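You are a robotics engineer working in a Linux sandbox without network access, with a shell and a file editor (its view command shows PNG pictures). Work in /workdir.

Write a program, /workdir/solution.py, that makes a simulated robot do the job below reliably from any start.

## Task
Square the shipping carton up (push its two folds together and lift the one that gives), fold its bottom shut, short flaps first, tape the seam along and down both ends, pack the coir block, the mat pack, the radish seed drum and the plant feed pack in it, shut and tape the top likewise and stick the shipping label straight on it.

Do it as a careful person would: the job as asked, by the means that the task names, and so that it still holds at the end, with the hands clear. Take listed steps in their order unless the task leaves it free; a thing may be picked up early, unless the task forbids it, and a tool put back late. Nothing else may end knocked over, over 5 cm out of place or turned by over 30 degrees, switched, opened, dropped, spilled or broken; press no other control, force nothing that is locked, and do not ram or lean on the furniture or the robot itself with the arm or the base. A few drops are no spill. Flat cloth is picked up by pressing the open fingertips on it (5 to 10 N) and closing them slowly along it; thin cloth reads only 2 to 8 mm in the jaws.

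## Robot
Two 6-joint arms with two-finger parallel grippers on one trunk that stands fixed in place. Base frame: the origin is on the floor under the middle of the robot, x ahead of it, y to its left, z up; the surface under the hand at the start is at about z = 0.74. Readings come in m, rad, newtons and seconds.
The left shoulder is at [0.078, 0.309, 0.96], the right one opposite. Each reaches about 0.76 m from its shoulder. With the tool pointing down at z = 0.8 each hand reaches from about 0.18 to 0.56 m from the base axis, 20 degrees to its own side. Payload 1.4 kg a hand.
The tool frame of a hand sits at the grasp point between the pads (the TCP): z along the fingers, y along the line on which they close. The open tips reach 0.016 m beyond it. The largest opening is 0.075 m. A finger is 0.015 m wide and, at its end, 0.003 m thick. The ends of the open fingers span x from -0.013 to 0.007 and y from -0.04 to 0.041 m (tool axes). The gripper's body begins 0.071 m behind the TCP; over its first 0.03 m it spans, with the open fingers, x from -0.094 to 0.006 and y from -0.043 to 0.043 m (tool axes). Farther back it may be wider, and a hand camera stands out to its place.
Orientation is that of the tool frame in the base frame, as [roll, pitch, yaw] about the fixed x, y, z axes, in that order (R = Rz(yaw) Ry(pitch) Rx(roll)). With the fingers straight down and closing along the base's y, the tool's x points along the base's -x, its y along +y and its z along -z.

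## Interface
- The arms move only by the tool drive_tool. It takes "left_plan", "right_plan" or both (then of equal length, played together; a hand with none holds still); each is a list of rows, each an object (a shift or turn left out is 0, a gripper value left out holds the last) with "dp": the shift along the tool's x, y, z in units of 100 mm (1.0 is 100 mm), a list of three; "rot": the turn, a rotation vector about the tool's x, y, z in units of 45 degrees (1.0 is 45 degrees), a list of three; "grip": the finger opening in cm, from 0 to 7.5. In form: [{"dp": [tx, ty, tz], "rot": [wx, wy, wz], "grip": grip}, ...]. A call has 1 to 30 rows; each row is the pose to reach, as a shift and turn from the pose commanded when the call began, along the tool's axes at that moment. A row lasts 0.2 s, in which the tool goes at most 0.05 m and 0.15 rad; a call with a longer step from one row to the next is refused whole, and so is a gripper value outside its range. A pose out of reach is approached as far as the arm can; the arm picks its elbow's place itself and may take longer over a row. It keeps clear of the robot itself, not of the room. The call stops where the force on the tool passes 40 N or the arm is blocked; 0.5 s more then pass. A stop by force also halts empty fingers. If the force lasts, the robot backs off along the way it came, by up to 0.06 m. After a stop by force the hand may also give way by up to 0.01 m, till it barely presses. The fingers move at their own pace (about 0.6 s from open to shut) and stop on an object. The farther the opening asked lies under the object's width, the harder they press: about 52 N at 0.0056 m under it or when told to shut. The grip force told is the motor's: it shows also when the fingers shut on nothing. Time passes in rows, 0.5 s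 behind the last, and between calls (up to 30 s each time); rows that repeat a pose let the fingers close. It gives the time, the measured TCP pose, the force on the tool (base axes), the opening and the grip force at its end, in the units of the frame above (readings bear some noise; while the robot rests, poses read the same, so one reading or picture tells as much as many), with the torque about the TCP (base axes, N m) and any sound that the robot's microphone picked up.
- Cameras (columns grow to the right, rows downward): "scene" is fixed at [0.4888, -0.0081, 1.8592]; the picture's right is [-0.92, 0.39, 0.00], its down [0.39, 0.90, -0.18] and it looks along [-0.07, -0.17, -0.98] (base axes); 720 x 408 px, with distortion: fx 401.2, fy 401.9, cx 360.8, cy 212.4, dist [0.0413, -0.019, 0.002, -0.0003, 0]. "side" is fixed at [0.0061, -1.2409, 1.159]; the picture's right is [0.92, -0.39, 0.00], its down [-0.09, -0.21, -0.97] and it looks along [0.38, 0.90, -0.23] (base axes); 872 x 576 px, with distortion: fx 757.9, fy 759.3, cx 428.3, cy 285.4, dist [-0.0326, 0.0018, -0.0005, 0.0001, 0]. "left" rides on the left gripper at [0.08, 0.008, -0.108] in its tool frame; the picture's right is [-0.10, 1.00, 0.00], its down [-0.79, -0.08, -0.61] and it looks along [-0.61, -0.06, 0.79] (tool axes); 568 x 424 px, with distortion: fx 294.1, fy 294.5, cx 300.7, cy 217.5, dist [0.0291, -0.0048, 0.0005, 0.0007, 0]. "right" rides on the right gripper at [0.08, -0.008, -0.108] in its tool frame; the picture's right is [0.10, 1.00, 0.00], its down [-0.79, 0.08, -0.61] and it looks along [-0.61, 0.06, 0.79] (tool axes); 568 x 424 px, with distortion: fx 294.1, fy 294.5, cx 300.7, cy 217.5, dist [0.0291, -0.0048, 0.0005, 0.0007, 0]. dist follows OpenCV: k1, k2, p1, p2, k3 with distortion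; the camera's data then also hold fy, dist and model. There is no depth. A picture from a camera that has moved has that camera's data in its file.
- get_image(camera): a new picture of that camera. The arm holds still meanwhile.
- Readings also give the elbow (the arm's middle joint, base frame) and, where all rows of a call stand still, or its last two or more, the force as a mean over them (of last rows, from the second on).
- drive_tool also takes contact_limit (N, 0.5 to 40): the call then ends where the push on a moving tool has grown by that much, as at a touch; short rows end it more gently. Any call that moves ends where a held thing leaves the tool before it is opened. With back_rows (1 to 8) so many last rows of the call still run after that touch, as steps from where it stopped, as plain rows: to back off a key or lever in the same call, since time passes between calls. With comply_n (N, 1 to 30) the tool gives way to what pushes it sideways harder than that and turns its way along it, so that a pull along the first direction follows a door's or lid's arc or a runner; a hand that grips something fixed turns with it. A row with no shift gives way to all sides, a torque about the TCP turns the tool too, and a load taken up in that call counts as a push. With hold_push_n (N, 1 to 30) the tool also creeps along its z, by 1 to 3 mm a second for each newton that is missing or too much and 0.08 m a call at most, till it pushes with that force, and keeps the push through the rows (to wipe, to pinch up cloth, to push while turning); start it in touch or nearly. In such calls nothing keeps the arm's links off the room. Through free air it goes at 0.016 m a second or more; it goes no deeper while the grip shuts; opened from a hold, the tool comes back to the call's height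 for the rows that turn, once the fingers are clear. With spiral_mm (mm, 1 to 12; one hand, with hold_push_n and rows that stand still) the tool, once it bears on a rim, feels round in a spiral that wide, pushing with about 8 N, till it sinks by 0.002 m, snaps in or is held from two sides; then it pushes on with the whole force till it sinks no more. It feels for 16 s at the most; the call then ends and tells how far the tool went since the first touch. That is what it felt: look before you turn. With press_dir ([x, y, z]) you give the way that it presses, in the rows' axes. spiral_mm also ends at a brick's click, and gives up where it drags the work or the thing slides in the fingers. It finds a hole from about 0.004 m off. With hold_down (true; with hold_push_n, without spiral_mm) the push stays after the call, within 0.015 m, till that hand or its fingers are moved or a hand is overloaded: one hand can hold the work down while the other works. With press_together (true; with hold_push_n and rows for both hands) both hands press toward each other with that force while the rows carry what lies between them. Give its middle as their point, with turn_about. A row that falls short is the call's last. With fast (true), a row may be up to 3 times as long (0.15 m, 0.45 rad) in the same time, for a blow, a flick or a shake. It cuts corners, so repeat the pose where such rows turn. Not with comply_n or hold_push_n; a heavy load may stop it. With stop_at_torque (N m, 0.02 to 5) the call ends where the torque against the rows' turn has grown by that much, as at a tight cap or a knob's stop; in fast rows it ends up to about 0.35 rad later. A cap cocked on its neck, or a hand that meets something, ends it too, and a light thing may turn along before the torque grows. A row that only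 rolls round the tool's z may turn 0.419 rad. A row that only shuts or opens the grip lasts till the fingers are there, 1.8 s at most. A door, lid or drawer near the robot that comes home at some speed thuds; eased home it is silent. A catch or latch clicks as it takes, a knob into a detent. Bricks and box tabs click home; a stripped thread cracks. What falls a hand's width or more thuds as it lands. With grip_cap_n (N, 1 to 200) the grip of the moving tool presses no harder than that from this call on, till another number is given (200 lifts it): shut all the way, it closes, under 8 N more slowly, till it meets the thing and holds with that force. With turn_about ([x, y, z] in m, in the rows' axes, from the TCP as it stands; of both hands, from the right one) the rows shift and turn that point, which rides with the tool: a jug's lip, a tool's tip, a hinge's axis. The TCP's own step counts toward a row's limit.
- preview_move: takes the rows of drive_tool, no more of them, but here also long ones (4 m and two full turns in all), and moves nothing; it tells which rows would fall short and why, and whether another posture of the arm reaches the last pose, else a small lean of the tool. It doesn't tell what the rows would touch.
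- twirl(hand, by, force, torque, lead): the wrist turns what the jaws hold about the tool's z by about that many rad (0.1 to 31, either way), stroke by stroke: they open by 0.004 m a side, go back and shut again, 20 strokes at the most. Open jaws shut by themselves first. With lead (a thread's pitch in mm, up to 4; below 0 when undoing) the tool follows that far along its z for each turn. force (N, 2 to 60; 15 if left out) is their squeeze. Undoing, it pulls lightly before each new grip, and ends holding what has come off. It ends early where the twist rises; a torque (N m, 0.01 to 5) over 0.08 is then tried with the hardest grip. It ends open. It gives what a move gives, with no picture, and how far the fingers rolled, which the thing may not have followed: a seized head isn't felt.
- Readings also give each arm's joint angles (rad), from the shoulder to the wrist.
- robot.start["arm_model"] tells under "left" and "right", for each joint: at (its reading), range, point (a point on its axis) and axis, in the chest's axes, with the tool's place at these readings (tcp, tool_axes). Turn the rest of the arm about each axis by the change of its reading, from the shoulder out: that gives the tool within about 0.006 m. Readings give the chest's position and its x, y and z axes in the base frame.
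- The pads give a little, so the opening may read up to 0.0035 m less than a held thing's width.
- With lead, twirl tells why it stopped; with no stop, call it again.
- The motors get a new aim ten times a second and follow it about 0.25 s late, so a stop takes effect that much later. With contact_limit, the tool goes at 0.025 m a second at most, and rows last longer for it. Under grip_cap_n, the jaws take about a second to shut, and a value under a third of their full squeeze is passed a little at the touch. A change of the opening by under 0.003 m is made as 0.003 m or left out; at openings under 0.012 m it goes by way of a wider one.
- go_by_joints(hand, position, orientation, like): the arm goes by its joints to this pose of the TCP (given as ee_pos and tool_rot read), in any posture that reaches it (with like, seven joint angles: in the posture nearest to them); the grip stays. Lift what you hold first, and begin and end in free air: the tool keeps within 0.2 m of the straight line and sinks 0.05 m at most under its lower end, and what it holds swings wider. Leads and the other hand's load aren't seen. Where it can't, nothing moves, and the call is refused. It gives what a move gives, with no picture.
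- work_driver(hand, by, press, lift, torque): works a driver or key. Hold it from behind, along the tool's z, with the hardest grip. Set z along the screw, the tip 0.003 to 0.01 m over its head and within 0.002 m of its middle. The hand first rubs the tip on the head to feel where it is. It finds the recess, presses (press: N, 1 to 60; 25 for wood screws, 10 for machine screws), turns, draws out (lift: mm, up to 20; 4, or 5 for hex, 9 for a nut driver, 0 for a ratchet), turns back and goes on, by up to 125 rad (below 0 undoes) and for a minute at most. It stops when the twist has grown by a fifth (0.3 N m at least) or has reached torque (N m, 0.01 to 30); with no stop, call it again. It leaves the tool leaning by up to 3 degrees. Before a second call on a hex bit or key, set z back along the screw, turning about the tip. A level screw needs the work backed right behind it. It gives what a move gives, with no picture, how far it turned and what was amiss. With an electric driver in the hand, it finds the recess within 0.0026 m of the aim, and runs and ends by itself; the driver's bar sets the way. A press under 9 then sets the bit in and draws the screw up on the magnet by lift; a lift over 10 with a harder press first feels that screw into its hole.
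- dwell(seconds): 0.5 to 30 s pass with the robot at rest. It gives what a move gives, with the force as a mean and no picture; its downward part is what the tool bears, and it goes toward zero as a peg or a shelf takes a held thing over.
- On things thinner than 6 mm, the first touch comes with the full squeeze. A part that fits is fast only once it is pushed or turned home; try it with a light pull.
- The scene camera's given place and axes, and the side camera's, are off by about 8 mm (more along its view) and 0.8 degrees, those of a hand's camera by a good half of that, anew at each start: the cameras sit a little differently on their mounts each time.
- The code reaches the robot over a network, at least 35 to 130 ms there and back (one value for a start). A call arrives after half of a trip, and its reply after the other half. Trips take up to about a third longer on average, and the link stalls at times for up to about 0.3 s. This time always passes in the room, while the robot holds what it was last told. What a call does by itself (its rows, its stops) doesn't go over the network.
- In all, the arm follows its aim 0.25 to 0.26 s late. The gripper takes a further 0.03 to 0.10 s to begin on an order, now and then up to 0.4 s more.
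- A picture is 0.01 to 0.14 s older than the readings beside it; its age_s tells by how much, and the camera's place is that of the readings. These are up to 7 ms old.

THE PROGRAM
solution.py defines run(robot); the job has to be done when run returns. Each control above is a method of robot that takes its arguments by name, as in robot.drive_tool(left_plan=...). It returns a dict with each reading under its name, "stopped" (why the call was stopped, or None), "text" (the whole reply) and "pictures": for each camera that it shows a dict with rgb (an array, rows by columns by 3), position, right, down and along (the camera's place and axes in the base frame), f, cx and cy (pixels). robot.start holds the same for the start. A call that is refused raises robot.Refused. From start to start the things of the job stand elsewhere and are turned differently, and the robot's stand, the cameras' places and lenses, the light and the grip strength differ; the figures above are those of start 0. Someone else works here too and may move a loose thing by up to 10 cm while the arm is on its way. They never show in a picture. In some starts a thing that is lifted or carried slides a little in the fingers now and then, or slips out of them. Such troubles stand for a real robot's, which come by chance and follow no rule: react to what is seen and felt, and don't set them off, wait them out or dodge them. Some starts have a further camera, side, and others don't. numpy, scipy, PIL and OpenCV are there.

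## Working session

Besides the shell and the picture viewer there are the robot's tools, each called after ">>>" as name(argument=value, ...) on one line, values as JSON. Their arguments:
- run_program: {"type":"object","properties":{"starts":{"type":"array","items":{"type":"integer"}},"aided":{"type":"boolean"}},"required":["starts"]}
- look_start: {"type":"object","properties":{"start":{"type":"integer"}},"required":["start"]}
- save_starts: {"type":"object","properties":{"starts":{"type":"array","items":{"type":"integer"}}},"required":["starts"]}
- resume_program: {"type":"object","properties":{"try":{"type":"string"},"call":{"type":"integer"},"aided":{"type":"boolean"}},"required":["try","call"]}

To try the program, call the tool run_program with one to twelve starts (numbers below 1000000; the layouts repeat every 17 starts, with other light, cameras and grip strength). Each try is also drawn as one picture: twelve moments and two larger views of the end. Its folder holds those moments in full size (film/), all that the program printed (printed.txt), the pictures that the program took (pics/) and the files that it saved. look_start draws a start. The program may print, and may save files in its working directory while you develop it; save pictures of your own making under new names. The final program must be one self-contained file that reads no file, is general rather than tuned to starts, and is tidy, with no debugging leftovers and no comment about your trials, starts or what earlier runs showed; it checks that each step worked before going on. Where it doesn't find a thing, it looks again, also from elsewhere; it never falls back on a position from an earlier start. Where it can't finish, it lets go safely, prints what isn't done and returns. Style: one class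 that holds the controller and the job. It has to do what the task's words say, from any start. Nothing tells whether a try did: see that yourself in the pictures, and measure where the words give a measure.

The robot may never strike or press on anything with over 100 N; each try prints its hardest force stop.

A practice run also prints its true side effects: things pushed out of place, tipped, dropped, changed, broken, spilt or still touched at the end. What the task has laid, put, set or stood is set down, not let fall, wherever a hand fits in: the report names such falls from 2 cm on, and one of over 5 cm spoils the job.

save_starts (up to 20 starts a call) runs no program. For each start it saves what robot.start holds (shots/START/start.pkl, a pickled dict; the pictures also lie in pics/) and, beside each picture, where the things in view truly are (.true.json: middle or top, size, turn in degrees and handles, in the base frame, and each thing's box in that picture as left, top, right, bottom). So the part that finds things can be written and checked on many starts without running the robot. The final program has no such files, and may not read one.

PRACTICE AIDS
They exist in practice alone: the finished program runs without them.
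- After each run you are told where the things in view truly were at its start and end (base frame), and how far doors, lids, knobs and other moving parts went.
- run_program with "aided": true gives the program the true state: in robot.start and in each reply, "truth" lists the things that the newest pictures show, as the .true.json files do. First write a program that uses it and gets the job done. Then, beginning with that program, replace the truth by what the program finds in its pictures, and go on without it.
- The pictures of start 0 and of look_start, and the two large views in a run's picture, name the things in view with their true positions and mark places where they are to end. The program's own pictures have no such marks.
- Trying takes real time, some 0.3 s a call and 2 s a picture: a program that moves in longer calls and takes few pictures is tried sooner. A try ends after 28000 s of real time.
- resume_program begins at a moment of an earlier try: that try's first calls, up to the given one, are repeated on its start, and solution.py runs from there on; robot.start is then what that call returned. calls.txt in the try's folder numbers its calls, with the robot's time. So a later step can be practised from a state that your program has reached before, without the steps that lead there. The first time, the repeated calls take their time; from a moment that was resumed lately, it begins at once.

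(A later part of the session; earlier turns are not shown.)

```bash
cd /workdir; wc -l src/*.py; ls old | tail -20
```

```text
   218 src/00_geometry.py
    85 src/10_shapes.py
   135 src/20_vision.py
   164 src/25_looks.py
   354 src/30_control.py
   122 src/40_look.py
   215 src/50_find.py
   303 src/60_carton.py
   201 src/70_tape.py
   199 src/75_goods.py
    97 src/78_label.py
   184 src/80_job.py
     4 src/90_run.py
  2281 total
e3.py
e4.py
e5.py
e6.py
e7.py
e8.py
final093.py
fitk.py
fitk2.py
gun.py
j_tape.py
mk
rs
src071
src088
src093
src098
src099
src_052
tumble.py
```

```bash
cd /workdir; cat src/60_carton.py
```

```text
    # ------------------------------------------------------------ squaring and turning the carton

    def lay_out(self, goal):
        """Slides the lying carton toward a goal: by pressing on it or, if it has opened, by a flap. A wide turn waits till it is there."""
        carton, parts, runs = self.things["carton"], vec(0, 0, 0.25, 0.5, 0.75, 1, 1), {}
        if carton.angle > 15:
            return self.carry_carton(-1 if carton.R[0, 1] > 0 else 1, goal.p[:2], heading(goal.R[:, 0]), upright=False)
        turn = wrap(heading(goal.R[:, 0]) - heading(carton.R[:, 0]))
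        turn *= abs(turn) < 70 or norm(goal.p - carton.p) < 0.1
        places, bulge = carton.p + parts[:, None] * (goal.p - carton.p), WIDTH / 2 * sin(max(carton.angle - 2, 0))
        above = vec(0.035 + bulge, *[-bulge] * 5, 0.035 + bulge)
        for hand, side in SIDE.items():
            tips = places + 0.1 * side * rot(Z, (parts - 0.5) * turn)[..., 1] + (0.007 + above)[:, None] * Z
            outward, (tilt, roll) = heading(tips - arm_foot(hand)), grid(range(0, 86, 5), range(-90, 91, 45))
            R = leaning(outward, tilt[:, None], outward + roll[:, None])
            runs[hand] = self.rate(hand, tips - R @ TIP, R, 0.0, ((tilt - 15) / 40) ** 2 + (roll / 90) ** 2,
                                   ("table",), ("carton", "arm"), spare=0.15)[0].ways
        self.travel(**{hand: run[0]._replace(grip=0.0) for hand, run in runs.items()})
        self.confirm("carton", *SIDE)
        self.move(0.05, **{hand: [run[1], run[1]._replace(push=-9 * Z)] for hand, run in runs.items()})
        self.move(0.06, **{hand: [b._replace(push=3 * unit(b.p - a.p) - 9 * Z) for a, b in zip(run[1:], run[2:-1])]
                           for hand, run in runs.items()})
        self.move(0.06, **{hand: run[-2:] + [self.raised(hand, run[-1], 0.03)] for hand, run in runs.items()})
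        self.note("carton", *[changed(carton, p=p, R=rot(Z, part * turn) @ carton.R) for p, part in zip(places, parts) if part])

    def square_up(self, keen=True):
        """Pushes the two folds together, lifts the one that gives, and bends the creases far enough to stay square.

        The fold gives most easily to a fingertip at the very crease (keen); the finger's flank needs more force, but less aim.
        """
        carton = self.things["carton"]
        u, yaw, first = carton.R[:, 0], heading(carton.R[:, 0]), float(carton.angle) if carton.angle > 5 else 2
        stopper, lifter = ("left", "right") if yaw < 0 else ("right", "left")
        fold = vec(*carton.p[:2], self.table_z + CARD) - ((LENGTH + WIDTH * cos(first)) / 2 + 0.01) * u
        roll, rest, rise, start = wrap(yaw + 90, 180), fold - 0.003 * u, 0.001 if keen else -0.003, max(first, 30)

        def corner(angle):
            return fold + (LENGTH + WIDTH * cos(angle)) * u + WIDTH * sin(angle) * Z

        def opened(angle):
            return changed(carton, angle=angle, p=(fold + corner(angle)) / 2)

        def stop(angle, push=ZERO, off=ZERO):
            return by_tip(rest + off, leaning(yaw, 30 + angle / 7, roll), 0.0, push)

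        def astride(angle, push=ZERO, off=ZERO):
            """One finger lies on the back wall, the other pushes the corner."""
            tilt = np.interp(angle, (10, 45, 110, 150), (12, 26, 28, 15))
            R, drop = leaning(yaw, -tilt, roll) @ rot(Y, -min(angle / 3, 15)), 0.06 * sin(tilt)
            beyond = max(-drop * sin(tilt) / cos(tilt), (CARD - (drop - CARD) * cos(angle)) / sin(angle))
            point = corner(angle) + (beyond - 0.03 * cos(tilt)) * u + (CARD - drop / 2) * Z - TIP_RADIUS * R[:, 2]
            return by_tip(point + off, R, 0.06, push)

        def beside(angle, push=ZERO, off=ZERO):
            R = leaning(yaw, -22 if keen else 3, roll) @ rot(Y, -min(angle / 3, 15))
            return by_tip(corner(angle) + (0.003 + angle / 15000) * u + (rise - angle / 15000) * Z + off, R, 0.0, push)

        def go(speed, stops=(), lifts=(), hold=0):
            ways = {stopper: list(map(ease_stop, stops)), lifter: list(map(ease_lift, lifts))}
            self.move(speed, hold=hold, **{hand: some for hand, some in ways.items() if some})

        def bend(hold, angles, down=0.0, speed=0.05):
            forces = [np.clip(280 / angle, 4, 26) * unit(fold - corner(angle)) for angle in angles]
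            go(speed, [stop(angle, -0.9 * (f @ u) * u - 4 * Z) for angle, f in zip(angles, forces)],
               [hold(angle, f - down * angle / 100 * Z) for angle, f in zip(angles, forces)])

        ease_stop = self.easer(stopper, [stop(2, off=0.05 * Z), stop(104)], range(-25, 1, 5))
        ease_lift = self.easer(lifter, [beside(2, off=0.05 * Z + 0.025 * u), beside(90), astride(90), astride(136)], range(-15, 1, 5))
        self.travel(**{stopper: ease_stop(stop(first, off=0.05 * (Z - sin(first) * u))),
                       lifter: ease_lift(beside(first, off=0.05 * Z + 0.025 * u) if first < start else astride(start, off=0.04 * (u + Z)))})
        self.confirm("carton", *SIDE)
        go(0.05, [stop(first, off=0.008 * Z)])
        for sink in (0.004, 0.003, 0.002):
            rest = self.tip(stopper) - sink * Z
            go(0.05, [stop(first, -4 * Z)])
        if keen and first < 5:
            go(0.05, lifts=[beside(2, -force * Z, 0.025 * u - force / 1500 * Z) for force in (0, 4.5)])
            height = self.tip(lifter)[2] + 0.0095
            rise = height - corner(2)[2]
            for off in np.linspace(0.024, 0.004, 6):
                go(0.04, lifts=[beside(2, off=off * u)])
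                rise += 0.7 * (height - self.tip(lifter)[2])
        elif first < start:
            go(0.05, lifts=[beside(first - 1, off=0.025 * u)])
        fold += ((rest - fold) @ u + 0.003) * u
        if first < start:
            go(0.04, [stop(first, 4 * u - 5 * Z)], [beside(first), beside(first, -9 * u)])
            if (self.pose(lifter).p - self.aim(lifter).p) @ u < -0.015:
                raise Trouble("the fingers have missed the fold")
            bend(beside, [first])
            bend(beside, [max(first, 11)], speed=0.02)
            bend(beside, [angle for angle in (15, 20, 30, 45, 60, 75, 90, 104) if angle > first])
            self.wait(6)
            go(0.1, [stop(2, -2 * Z)], [beside(angle, off=off * u) for angle, off in ((90, 0), (75, 0), (60, 0), (45, 0.003), (35, 0.03))])
            go(0.1, lifts=[beside(35, off=0.03 * u + 0.07 * Z), astride(55, off=0.03 * (u + Z))], hold=2)
        go(0.06, lifts=[astride(start + 8, off=0.022 * u), astride(start, off=0.014 * u)])
        bend(astride, np.linspace(start, 100, 7), 4)
        go(0.1, [stop(60, off=0.05 * Z - 0.025 * u)])
        self.note("carton", *map(opened, (30, 50, 110)))
        self.stow(stopper, outward=35)
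        go(0.05, lifts=[astride(angle, -u - 5 * Z) for angle in (112, 124, 136)])
        self.wait(15)
        go(0.06, lifts=[astride(angle, off=off * (u + Z)) for angle, off in ((130, 0), (110, 0.003), (95, 0.006), (85, 0.012), (80, 0.04))])
        self.note("carton", *map(opened, (135, 85)))

    def carry_carton(self, end, spot, yaw, upright=True):
        """Takes the carton by a long flap of one end and stands it, with that end up, at a spot or as nearly so as a hand can."""
        carton = self.things["carton"]
        opening, plates = end * carton.R[:, 1], carton_plates(carton)
        points = np.vstack([lattice(plate) for plate in plates.values()])
        axis, tip = unit(np.cross(opening, Z)), upright * np.arccos(min(opening[2], 1)) / DEG

        def plan(choice):
            (ease, hand, wall, turn), stages = choice, []
            shift, turn = spot + 0.03 * ease * unit(arm_foot(hand)[:2] - spot) - carton.p[:2], turn + SIDE[hand] * min(30 * ease, 40)
            lifts = vec(0, 0.01, 0.015, 0.015, 0.012, 0, -0.002) + tip / 90 * vec(0, 0.008, 0.015, 0.03, 0.03, 0, 0)
            sags = vec(0, 5, 6, 6, 6, 5, 0) + tip / 90 * vec(13, 7, 3, 2, 1, 1, 0)
            for raised, part, lift, sag in zip((0, 0.3, 0.62, 0.85, 1, 1, 1), (0, 0.1, 0.3, 0.6, 1, 1, 1), lifts, sags):
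                R = rot(Z, part * turn) @ rot(axis, raised * tip) @ carton.R
                glide = raised ** 4 * max(lift - 0.012, 0) * unit(R @ plates[wall].centre)
                p = vec(*carton.p[:2] + part * shift - glide[:2], self.table_z + lift - (points @ R[2]).min())
                stages.append(changed(carton, p=p, R=R, flaps=carton.flaps | {(wall, end): carton.flaps.get((wall, end), 0) - sag}))
            flaps = [placed([carton_plates(stage)[wall, end]], stage.p, stage.R)[0] for stage in stages[:1] + stages + stages[-1:]]
            pitch, flip = (a[:, None] for a in grid(range(-25, 71, 5), (0, 180)))
            slant, aside = -end * cos(flip) * pitch, cos(flip) * np.interp(pitch, (25, 50, 70), (0, 0.03, 0.022))
            along = FLAP / 2 + vec(0.035, *[-0.017] * len(stages), 0.03)
            axes = np.array([flap.axes for flap in flaps])
            p = np.array([flap.centre for flap in flaps]) + apply(axes, end * along[:, None] * Y + aside[..., None] * X)
            p[:, :2] += carton.p - stages[0].p - tip / 9000 * Z
            cost = (slant[:, 0] / 50) ** 2 + (carton.flaps.get((wall, end), 0) / 20) ** 2 + abs(turn) / 180 + ease * (1.5 if tip > 45 else 6)
            best = self.rate(hand, p, axes @ rot(Z, slant) @ rot(X, 90 * end) @ rot(Z, flip), 0.04, cost, ignore=("carton", "arm"))[0]
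            return changed(best, hand=hand, stages=stages)

        grasps = list(product(SIDE, [wall for wall in LONG if carton.R[2] @ plates[wall].centre > -0.03],
                              wrap(yaw - heading(carton.R[:, 0]) + vec(0, 180))))
        best = cheapest(lambda ease: cheapest(plan, [(ease, *grasp) for grasp in grasps]), (0, 1, 3), 2.5)
        log('   carry', best.hand, best.index // 2 * 5 - 25, best.index % 2, best.cost, best.room, best.gap, best.stages[-1].p)
        hand, (before, first, *ways, after) = best.hand, best.ways
        self.make_way(OTHER[hand], best.balls)
        self.travel(**{hand: before._replace(grip=0.04)})
        self.confirm("carton", hand)
        self.move(0.06, **{hand: first})
        self.set_grip(hand, 0)
        if self.gap(hand) < 0.001 and not self.rehearsal:
            raise Trouble("the flap is not in the fingers")
        for way in ways[:-2]:
            self.move(0.1, **{hand: way})
        self.note("carton", *best.stages)
        self.move(0.04, **{hand: ways[-2:]})
        self.set_grip(hand, 0.04)
        self.move(**{hand: after})

    def tumble(self, work, turn=90, twist=0):
        """Squeezes the carton between its long walls and sets it at the work's spot, turned about the line between the hands.

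        Two fingertips of the right hand drive it, the left hand is the pivot. They hold only if they stand nearly square on the card.
        """
        carton, parts = self.things["carton"], vec(0, 0, 0, 0.22, 0.5, 0.78, 1, 1, 1)
        yaw, late = wrap(heading(carton.R[:, 2]) - 45, 180) - 45, vec(0, 0, 0, 0.04, 0.12, 0.3, 0.6, 1, 1)
        frames = rot(Z, yaw + parts * ((150 * work.spot[1] - 14 if turn else work.yaw) - yaw))
        turned, across = frames @ rot(Y, parts * turn) @ frames[0].T @ carton.R, frames[..., 1]
        points = np.vstack([lattice(plate) for plate in carton_plates(carton).values()])
        lows = (turned @ points.T)[:, 2].min(1) - vec(0, 0, *[0.02] * 5, -0.002, -0.002)
        spot = work.spot + turn / 90 * max(-0.4 * work.spot[1] - 0.012, 0) * frames[-1, :2, 0]
        middles = np.c_[carton.p[:2] + parts[:, None] * (spot - carton.p[:2]), self.table_z - lows]
        axles, reach = middles + 0.012 * turned[..., 1], (WIDTH / 2 + CARD + TIP_RADIUS + vec(0.025, *[0] * 7, 0.025)[:, None]) * across
        limits = {"ignore": ("carton", "arm"), "ample": 0.025, "spare": 0.25}
        start, first, last = (a[:, None] for a in grid(range(50, 91, 5), range(6, 27, 2), range(10, 31, 4)))
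        R = frames @ rot(Y, start + parts * turn) @ rot(X, twist - 90) @ rot(Y, first + (last - first) * late)
        drive = self.rate("right", axles - reach - R @ TIP, R, 0.075, ((first / 14) ** 5 + (last / 18 - 1) ** 2)[:, 0], **limits)[0]
        way, tilt, roll, dip = (a[:, None] for a in grid(range(-90, -40, 10), range(40, 90, 10), range(0, 360, 15), (0, 15)))
        R = leaning(way, tilt - dip * late, roll)
        effort, R = (4 * R[:, 0, 1, 1]) ** 2 + (3 * R[:, 0, 1, 0] + 0.6) ** 2 + dip[:, 0] / 60, frames @ R
        pivot = self.rate("left", axles + reach - R @ TIP, R, 0.0, effort, **limits)[0]
        log('turn', start[drive.index], first[drive.index], last[drive.index], drive.room, drive.gap, -across[0] @ pivot.ways[0].R, dip[pivot.index], pivot.room, pivot.gap)

        def ways(begin, end, force=0.0):
            return {hand: [Way(way.p, way.R, grip, -force * out) for way, out in zip(plan.ways, SIDE[hand] * across)][begin:end]
                    for hand, plan, grip in (("left", pivot, 0.0), ("right", drive, 0.075))}

        self.travel(**{hand: way for hand, (way,) in ways(0, 1).items()})
        self.confirm("carton", *SIDE)
        self.settle(*SIDE)
        for speed, *stage in (0.04, 1, 2, 12), (0.08, 2, 5, 12), (0.08, 5, 7, 12), (0.05, 7, 8, 12), (0.04, 7, 8), (0.06, 8, 9):
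            self.move(speed, **ways(*stage))
        self.note("carton", *[changed(carton, p=p + 0.002 * Z, R=R) for p, R in zip(middles[1:-1], turned[1:-1])])

    # ------------------------------------------------------------ folding

    def lid(self):
        """The upper face of the standing carton: its middle, and axes along the seam (away), to its left and up."""
        carton = self.things["carton"]
        yaw = wrap(heading(carton.R[:, 0]) + 45, 180) - 45
        p, R = carton.p + (HEIGHT + CARD) / 2 * Z, rot(Z, yaw)
        return Record(p=p, R=R, yaw=yaw, end=1 if carton.R[2, 1] > 0 else -1, at=lambda *local: p + R @ vec(*local))

    def wall_toward(self, way):
        carton = self.things["carton"]
        return max(WALLS, key=lambda wall: way @ carton.R @ carton_plates(carton)[wall].axes[:, 2])

    def with_flap(self, wall, angle):
        carton = self.things["carton"]
        return changed(carton, flaps={**carton.flaps, (wall, self.lid().end): angle})

    def on_flap(self, wall, angle, radius=0.055, off=0.0):
        """Where a fingertip is that touches a flap folded by angle, and the way that it pushes."""
        carton, end = self.with_flap(wall, angle), self.lid().end
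        flap = placed([carton_plates(carton)[wall, end]], carton.p, carton.R)[0]
        return flap.centre + flap.axes @ vec(0, end * (radius - FLAP / 2), 0.006 + off), -flap.axes[:, 2]

    def fold_pair(self, walls, starts, deepest, force, way_at):
        """Both hands lead opposite flaps round their creases, at the pace of the slower one and as hard as the card needs."""
        slower = first = min(starts.values())
        for stroke in range(14):
            target, ways, angles, lags = min(max(slower, first) + (22 if stroke else 12), deepest), {}, [], []
            for hand, wall in walls.items():
                push = force * min((target - first) / 25, 1) * self.on_flap(wall, (slower + 2 * target) / 3)[1]
                ways[hand] = way_at(hand, max(target, starts[hand]))._replace(push=push)
            self.move(0.05, **ways)
            for hand, wall in walls.items():
                aim, (hinge, inward) = max(target, starts[hand]), self.on_flap(wall, 0, 0, -0.006)
                arm = self.on_flap(wall, aim)[0] + self.pose(hand).p - ways[hand].p - hinge
                angles.append(np.arctan2(arm @ inward, arm[2]) / DEG + 6)
                lags.append(aim - angles[-1])
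            slower, force = min(angles), np.clip(force + np.clip((max(lags) + np.mean(lags)) / 20, -1, 1.5), 2, 16)
            log('   fold', np.round(angles), force)
            if np.ptp(lags) > 30 or np.mean(angles) > deepest + 25:
                raise Trouble("a hand has lost its flap")
            if np.mean(angles) > deepest - max(5, 2.5 * (force - 7)):
                return
        raise Trouble("the flaps do not fold")

    def fold_flaps(self):
        """Folds the flaps on the left and right and holds them there a while, since the card springs back.

        Each flap starts between open jaws, where the outer pad pushes it without sliding.
        """
        walls = {hand: self.wall_toward(side * Y) for hand, side in SIDE.items()}
        short = walls["left"] in SHORT
        deepest, seconds = (146, 15) if short else (92, 10)
        starts = {hand: self.things["carton"].flaps.get((wall, self.lid().end), 0) for hand, wall in walls.items()}

        def plain(hand, angle, off=0.0, up=0.0):
            inward, side = heading(self.on_flap(walls[hand], 0)[1]), SIDE[hand]
            tilt = np.interp(angle, (100, 150), (18, 3)) if short else np.interp(angle, (15, 50), (18, 48))
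            grip = np.interp(angle, (92, 110) if short else (64, 86), (0.04, 0)) * (up < 0.05)
            R = leaning(inward, tilt, inward + 90 * side) @ rot(Y, angle / 12 - 22)
            apart = ZERO if short else 0.015 * min(angle / 45, 1) * rot(Z, inward - 90)[:, 0]
            point = self.on_flap(walls[hand], angle, np.interp(angle, (90, 146), (0.06, 0.054)), off - 0.003)[0]
            return by_tip(point + up * Z - grip / 2 * side * R[:, 1] + apart, R, grip)

        def way_at(hand, *where):
            return eased[hand](plain(hand, *where))

        eased = {hand: self.easer(hand, [plain(hand, 0, 0.015, 0.045), plain(hand, 50), plain(hand, deepest), plain(hand, deepest / 3, 0, 0.05)],
                                  range(-25, 16, 5), range(-20, 21, 10), range(-10, 11, 5)) for hand in SIDE}
        self.travel(**{hand: way_at(hand, start, 0.015, 0.045) for hand, start in starts.items()})
        self.confirm("carton", *SIDE)
        self.move(0.06, **{hand: way_at(hand, start, 0.015) for hand, start in starts.items()})
        self.fold_pair(walls, starts, deepest, 4.5 if short else 6.5, way_at)
        self.wait(seconds)
        self.move(0.08, **{hand: [way_at(hand, 0.7 * deepest)._replace(grip=0.0), way_at(hand, deepest / 3, 0, 0.05)] for hand in SIDE})
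        for wall in walls.values():
            self.things["carton"] = changed(self.with_flap(wall, 0.6 * deepest), angle=88)

    def spread_flaps(self):
        """Bends the long flaps back from within, since they bar the short ones if they lean inward."""
        carton, ways = self.things["carton"], {}
        for hand, side in SIDE.items():
            wall = max(LONG, key=lambda wall: self.on_flap(wall, 0)[1] @ vec(-side, -side, 0))
            start = carton.flaps[wall, self.lid().end]
            tips = np.array([self.on_flap(wall, angle, 0.06, off)[0] + up * Z for angle, off, up in
                             ((start, -0.026, 0.045), (start, -0.026, 0), (-16 - start / 4, -0.012, 0), (0, -0.02, 0), (0, -0.02, 0.045))])
            tilt, roll = grid(range(15, 50, 10), range(0, 360, 15))
            R = leaning(-90 * side, tilt[:, None], roll[:, None] + 0 * tips[:, 0])
            ways[hand] = self.rate(hand, tips - R @ TIP, R, 0.0, ((tilt - 35) / 20) ** 2 + sin(roll + 90 * side) ** 2, ("carton",))[0].ways
            ways[hand][2] = ways[hand][2]._replace(push=-3 * self.on_flap(wall, 0)[1])
            self.travel(**{hand: ways[hand][0]._replace(grip=0.0)})
        self.confirm("carton", *SIDE)
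        self.move(0.05, **{hand: run[1:3] for hand, run in ways.items()})
        self.wait(8)
        self.move(0.06, **{hand: run[3:] for hand, run in ways.items()})
        for wall in LONG:
            self.things["carton"] = self.with_flap(wall, 0)

    def hold_flaps(self):
        """The left hand presses both long flaps down, one finger on each."""
        lid, carton = self.lid(), self.things["carton"]
        walls = [self.wall_toward(side * lid.R[:, 1]) for side in (1, -1)]
        start = min(np.mean([carton.flaps[wall, lid.end] for wall in walls]), 60)

        def way_at(angle, force, up=0.0):
            a, b = (self.on_flap(wall, angle, 0.058)[0] for wall in walls)
            return by_tip((a + b) / 2 - 0.03 * lid.R[:, 0] + up * Z, lid.R @ leaning(0, 25, 0), min(norm(a - b) - 0.004, 0.075), -force * Z)

        ways = [way_at(start, 0, 0.03)._replace(grip=0.075)] + [way_at(start + part * (90 - start), 20 * part) for part in np.linspace(0, 1, 4)]
        above, *ways = map(self.easer("left", ways, range(-40, 11, 5), range(-20, 21, 10), range(-10, 11, 5)), ways)
        self.travel(left=above)
        self.confirm("carton", "left")
        self.sight_roller()
        self.move(0.04, left=ways)
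        self.things["carton"] = changed(carton, flaps=carton.flaps | {(wall, lid.end): 90 for wall in WALLS})
```

```bash
cd /workdir; ls runs | tail -5; grep -n "fold" runs/100*/log.txt | head -40; cat src/80_job.py
```

```text
099_start56
099_start83
099_start86
099_start91
100_start83
2:>> folding the bottom's long flaps
10:   fold [7.0, 6.0] 6.777
13:   fold [17.0, 20.0] 7.81
16:   fold [28.0, 39.0] 8.6
19:   fold [43.0, 58.0] 8.937
22:   fold [61.0, 90.0] 8.614
26:TROUBLE a move was cut short: stopped in row 6 (left hand): the held thing left the tool; the commanded pose is now the measured one fold_flaps:1554 fold_pair:1513 move:696 play:2321 play:720 send:2317 send:745

    # ------------------------------------------------------------ the job

    def squaring_steps(self, goal):
        for _ in range(2):
            if not np.allclose(np.c_[goal.p, goal.R], np.c_[self.things["carton"].p, self.things["carton"].R], atol=0.005):
                self.lay_out(goal)
        if goal.angle < 68:
            self.square_up()
        self.carry_carton(-1, self.work.spot, -90)

    def closing_steps(self, work):
        self.note("carton", Record(kind="carton", angle=88, flaps={}, p=vec(*work.spot, self.table_z + HEIGHT / 2 + FLAP), R=rot(Z, -90) @ rot(X, -90)))
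        for end in (-1, 1):
            self.fold_flaps()
            self.carry_carton(end, work.spot, work.yaw)
            if norm(self.things["carton"].p[:2] - work.spot) > 0.01:
                raise Trouble("the carton cannot be turned there")
            self.fold_flaps()
            self.stow("right")
            self.bear_gun(WORKING_GRASP)
            self.hold_flaps()
            self.tape_seam()
            self.unload("right")
            if end < 0:
                self.tumble(work)
                self.tumble(work)
                self.carry_carton(1, work.spot, -90)
        gun = self.things["gun"]
        gaps = [box_distance(gun.p + GUN_BALLS[:, :3] @ gun.R.T, box) - GUN_BALLS[:, 3] for box in solid(self.things["carton"])]
        self.rehearsal.gap = min(self.rehearsal.gap, np.min(gaps) - 0.015)

    def plan_work(self):
        """Chooses where and how turned the carton is to be closed, by going through the steps in thought."""
        choices = sorted(product((0.425, 0.41, 0.44), np.arange(-0.21, 0.1, 0.03), (0, -5, 5)),
                         key=lambda c: abs(c[0] - 0.425) + abs(c[1] + 0.025) + abs(c[2]) / 250)
        self.zones["work"] = best = cheapest(lambda work: self.rehearse(Packer.closing_steps, work),
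                                             [Record(spot=vec(x, y), yaw=np.clip(-21 + 100 * y, -36, -22) + turn) for x, y, turn in choices], 1.7)
        self.work = best.choice
        log('   work', self.work.spot, self.work.yaw, best.cost, best.room, best.gap, best.apart, best.why)

    def plan_squaring(self):
        """Chooses where to square the carton: where it lies if that will do, else as near there as may be."""
        carton = self.things["carton"]

        def effort(goal):
            return norm(goal.p - carton.p) / 0.2 + abs(wrap(heading(goal.R[:, 0]) - heading(carton.R[:, 0]))) / 60

        goals = [changed(carton, p=vec(x, side * y, carton.p[2]), R=rot(Z, side * yaw))
                 for x, y, yaw, side in product((0.34, 0.37, 0.4, 0.43, 0.46), np.arange(0, 0.3, 0.04), range(80, 121, 10), (-1, 1))]
        goals = [goal for goal in goals if all(self.inside_table(goal.p + np.outer((-0.22, 0, 0.22), goal.R[:, 0])) > (0.03, 0.07, 0.03))]
        goals = [carton] + sorted((goal for goal in goals if effort(goal) > 0.2), key=effort)[:200]
        bonus = 1.5 * self.tries["sliding the carton"] + 5 * (carton.angle > 5)
        self.zones["squaring"] = best = cheapest(lambda goal: self.rehearse(Packer.squaring_steps, goal, effort(goal) / 2 or -bonus), goals, 1)
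        log('   squaring', best.choice.p, heading(best.choice.R[:, 0]), effort(best.choice), best.cost, best.room, best.gap, best.apart, best.why)
        return best.choice

    def tape(self):
        """Presses the long flaps down and tapes the seam."""
        self.take_gun(WORKING_GRASP)
        self.hold_flaps()
        if self.tape_seam():
            self.taped.add(self.lid().end)
        self.stow("left", outward=20)
        self.put_down("right", self.arms["right"].load.thing)

    def next_step(self):
        """What has to be done now, going by what was last seen: its name, the method and its arguments."""
        carton, gun, end = self.things["carton"], self.things["gun"], 1 if self.taped else -1
        part = "top" if end > 0 else "bottom"

        def angles(walls):
            return [carton.flaps.get((wall, end), 0) for wall in walls]

        def folded(walls):
            return min(angles(walls)) > (35 if walls is LONG else 66)

        if len(self.taped) < 2:
            self.zones.pop("squaring", None)
            lying = abs(carton.R[2, 2]) > 0.5 and not self.taped
            goal = self.plan_squaring() if lying else carton
            parking = self.plan_parking()
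            for name in self.in_the_way():
                if push := self.plan_push(name):
                    return f"pushing the {name} nearer", self.push_nearer, name, push
                return f"moving the {name} aside", self.relocate, name
            if parking is not gun:
                return "laying the tape gun ready", self.shift_gun, parking
            if goal is not carton:
                return "sliding the carton", self.lay_out, goal
            if lying and carton.angle < 68:
                return "squaring the carton", self.square_up, self.tries["squaring the carton"] % 3 != 1
            if end * carton.R[2, 1] < 0.5 and abs(carton.R[2, 2]) < 0.5:
                task = f"tipping the carton onto its {'end' if abs(carton.R[2, 1]) > 0.5 else 'bottom'}"
                return task, self.tumble, self.work, 90, (0, 4, -4, 7, -7)[self.tries[task] % 5]
            yaw = self.work.yaw if folded(SHORT) else -90
            astray = norm(carton.p[:2] - self.work.spot) / 0.012 + abs(wrap(heading(carton.R[:, 0]) - yaw, 180)) / 6
            if folded(LONG) and astray > (4 if self.tries[f"taping the {part}"] < 2 else 1.5) and self.tries["setting the carton straight"] < 2:
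                return "setting the carton straight", self.tumble, self.work, 0
            if end * carton.R[2, 1] < 0.5 or astray > (2.5 if folded(SHORT) and not folded(LONG) else 4):
                return f"standing the carton {part} up at {yaw:.0f} degrees", self.carry_carton, end, self.work.spot, yaw
            if max(angles(LONG)) > 7 + 2 * self.tries[f"opening the {part}"] and min(angles(SHORT)) < 15:
                return f"opening the {part}", self.spread_flaps
            for name in SLOTS:
                if name in self.things and self.in_carton(self.things[name].p):
                    self.packed[name] = self.things.pop(name)
                if name in self.things and end > 0:
                    self.zones.clear()
                    return f"packing the {name}", self.pack, name
            if not folded(LONG):
                return f"folding the {part}'s {'long' if folded(SHORT) else 'short'} flaps", self.fold_flaps
            return f"taping the {part}", self.tape
        if norm(gun.p - self.gun_home.p) > 0.02 or gun.R[:, 0] @ self.gun_home.R[:, 0] < cos(8):
            return "putting the tape gun back", self.shift_gun, self.gun_home
        if not self.label:
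            return "sticking the label on", self.stick_label
        return None

    def recover(self):
        """After a step has gone wrong: puts back what is still held, lets go of the carton and backs away."""
        for hand, arm in sorted(self.arms.items(), key=lambda item: not item[1].load):
            pose = self.pose(hand)
            if arm.load and self.gap(hand) < arm.load.width - 0.012:
                self.missed = arm.load.thing.kind
                self.fallen.add(self.missed)
                self.release(hand, changed(arm.load.thing, p=vec(*pose.p[:2], arm.load.thing.p[2])), 0.03)
            with suppress(Trouble):
                self.move(0.06, **{one: self.pose(one) for one in ([hand] if arm.load else SIDE)})
                if not arm.load:
                    self.unload(hand)
                    self.set_grip(hand, max(self.gap(hand), 0.015))
                self.move(0.06, **{hand: self.raised(hand, pose, 0.085 if 0.1 < pose.p[2] - self.table_z < 0.25 else 0.04)})
            if not arm.in_step:
                self.resync(hand)
            if arm.load:
                self.put_down(hand, arm.load.thing)
        self.stow(*sorted(SIDE, key=lambda hand: -self.aim(hand).p[2]), outward=20)

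    def do_job(self):
        try:
            self.persist("surveying the table", self.survey)
            self.mark('cal')
            self.plan_work()
            self.work_on()
            print("The carton is packed, taped and labelled.")
        except Exception as trouble:
            left = {"the bottom": -1 not in self.taped, **{f"packing the {name}": name not in self.packed for name in GOODS},
                    "the top": 1 not in self.taped, "the label": not self.label}
            print(f"Stopped, because {trouble}. Not done: {', '.join(filter(left.get, left))}.")
            log('EXC', trouble, self.where(trouble))
        self.attempt("clearing the hands", self.stow, *SIDE)

    def persist(self, task, *step):
        if not any(self.attempt(task, *step) for _ in range(3)):
            raise Trouble(f"{task} does not work")

    def attempt(self, task, method, *arguments):
        """Does one step; tells whether it went through without trouble."""
        try:
            method(*arguments)
            return True
        except Exception as trouble:
            print(f"While {task}: {trouble}.")
            log('TROUBLE', trouble if isinstance(trouble, Trouble) else 'BUG ' + repr(trouble), self.where(trouble))
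        for _ in range(3):
            self.seed += 1
            with suppress(Trouble):
                self.recover()
                break
        return False

    def work_on(self):
        while step := self.next_step():
            task, before = step[0], self.things["carton"]
            self.tries[task] += 1
            if self.tries[task] > 15:
                raise Trouble(f"{task} does not work")
            log('>>', task)
            self.attempt(*step)
            self.persist("looking at the carton", self.observe, before)
            if self.missed:
                self.persist(f"looking for the {self.missed}", self.hunt, self.missed)
                self.missed = None
            self.mark(task)
```

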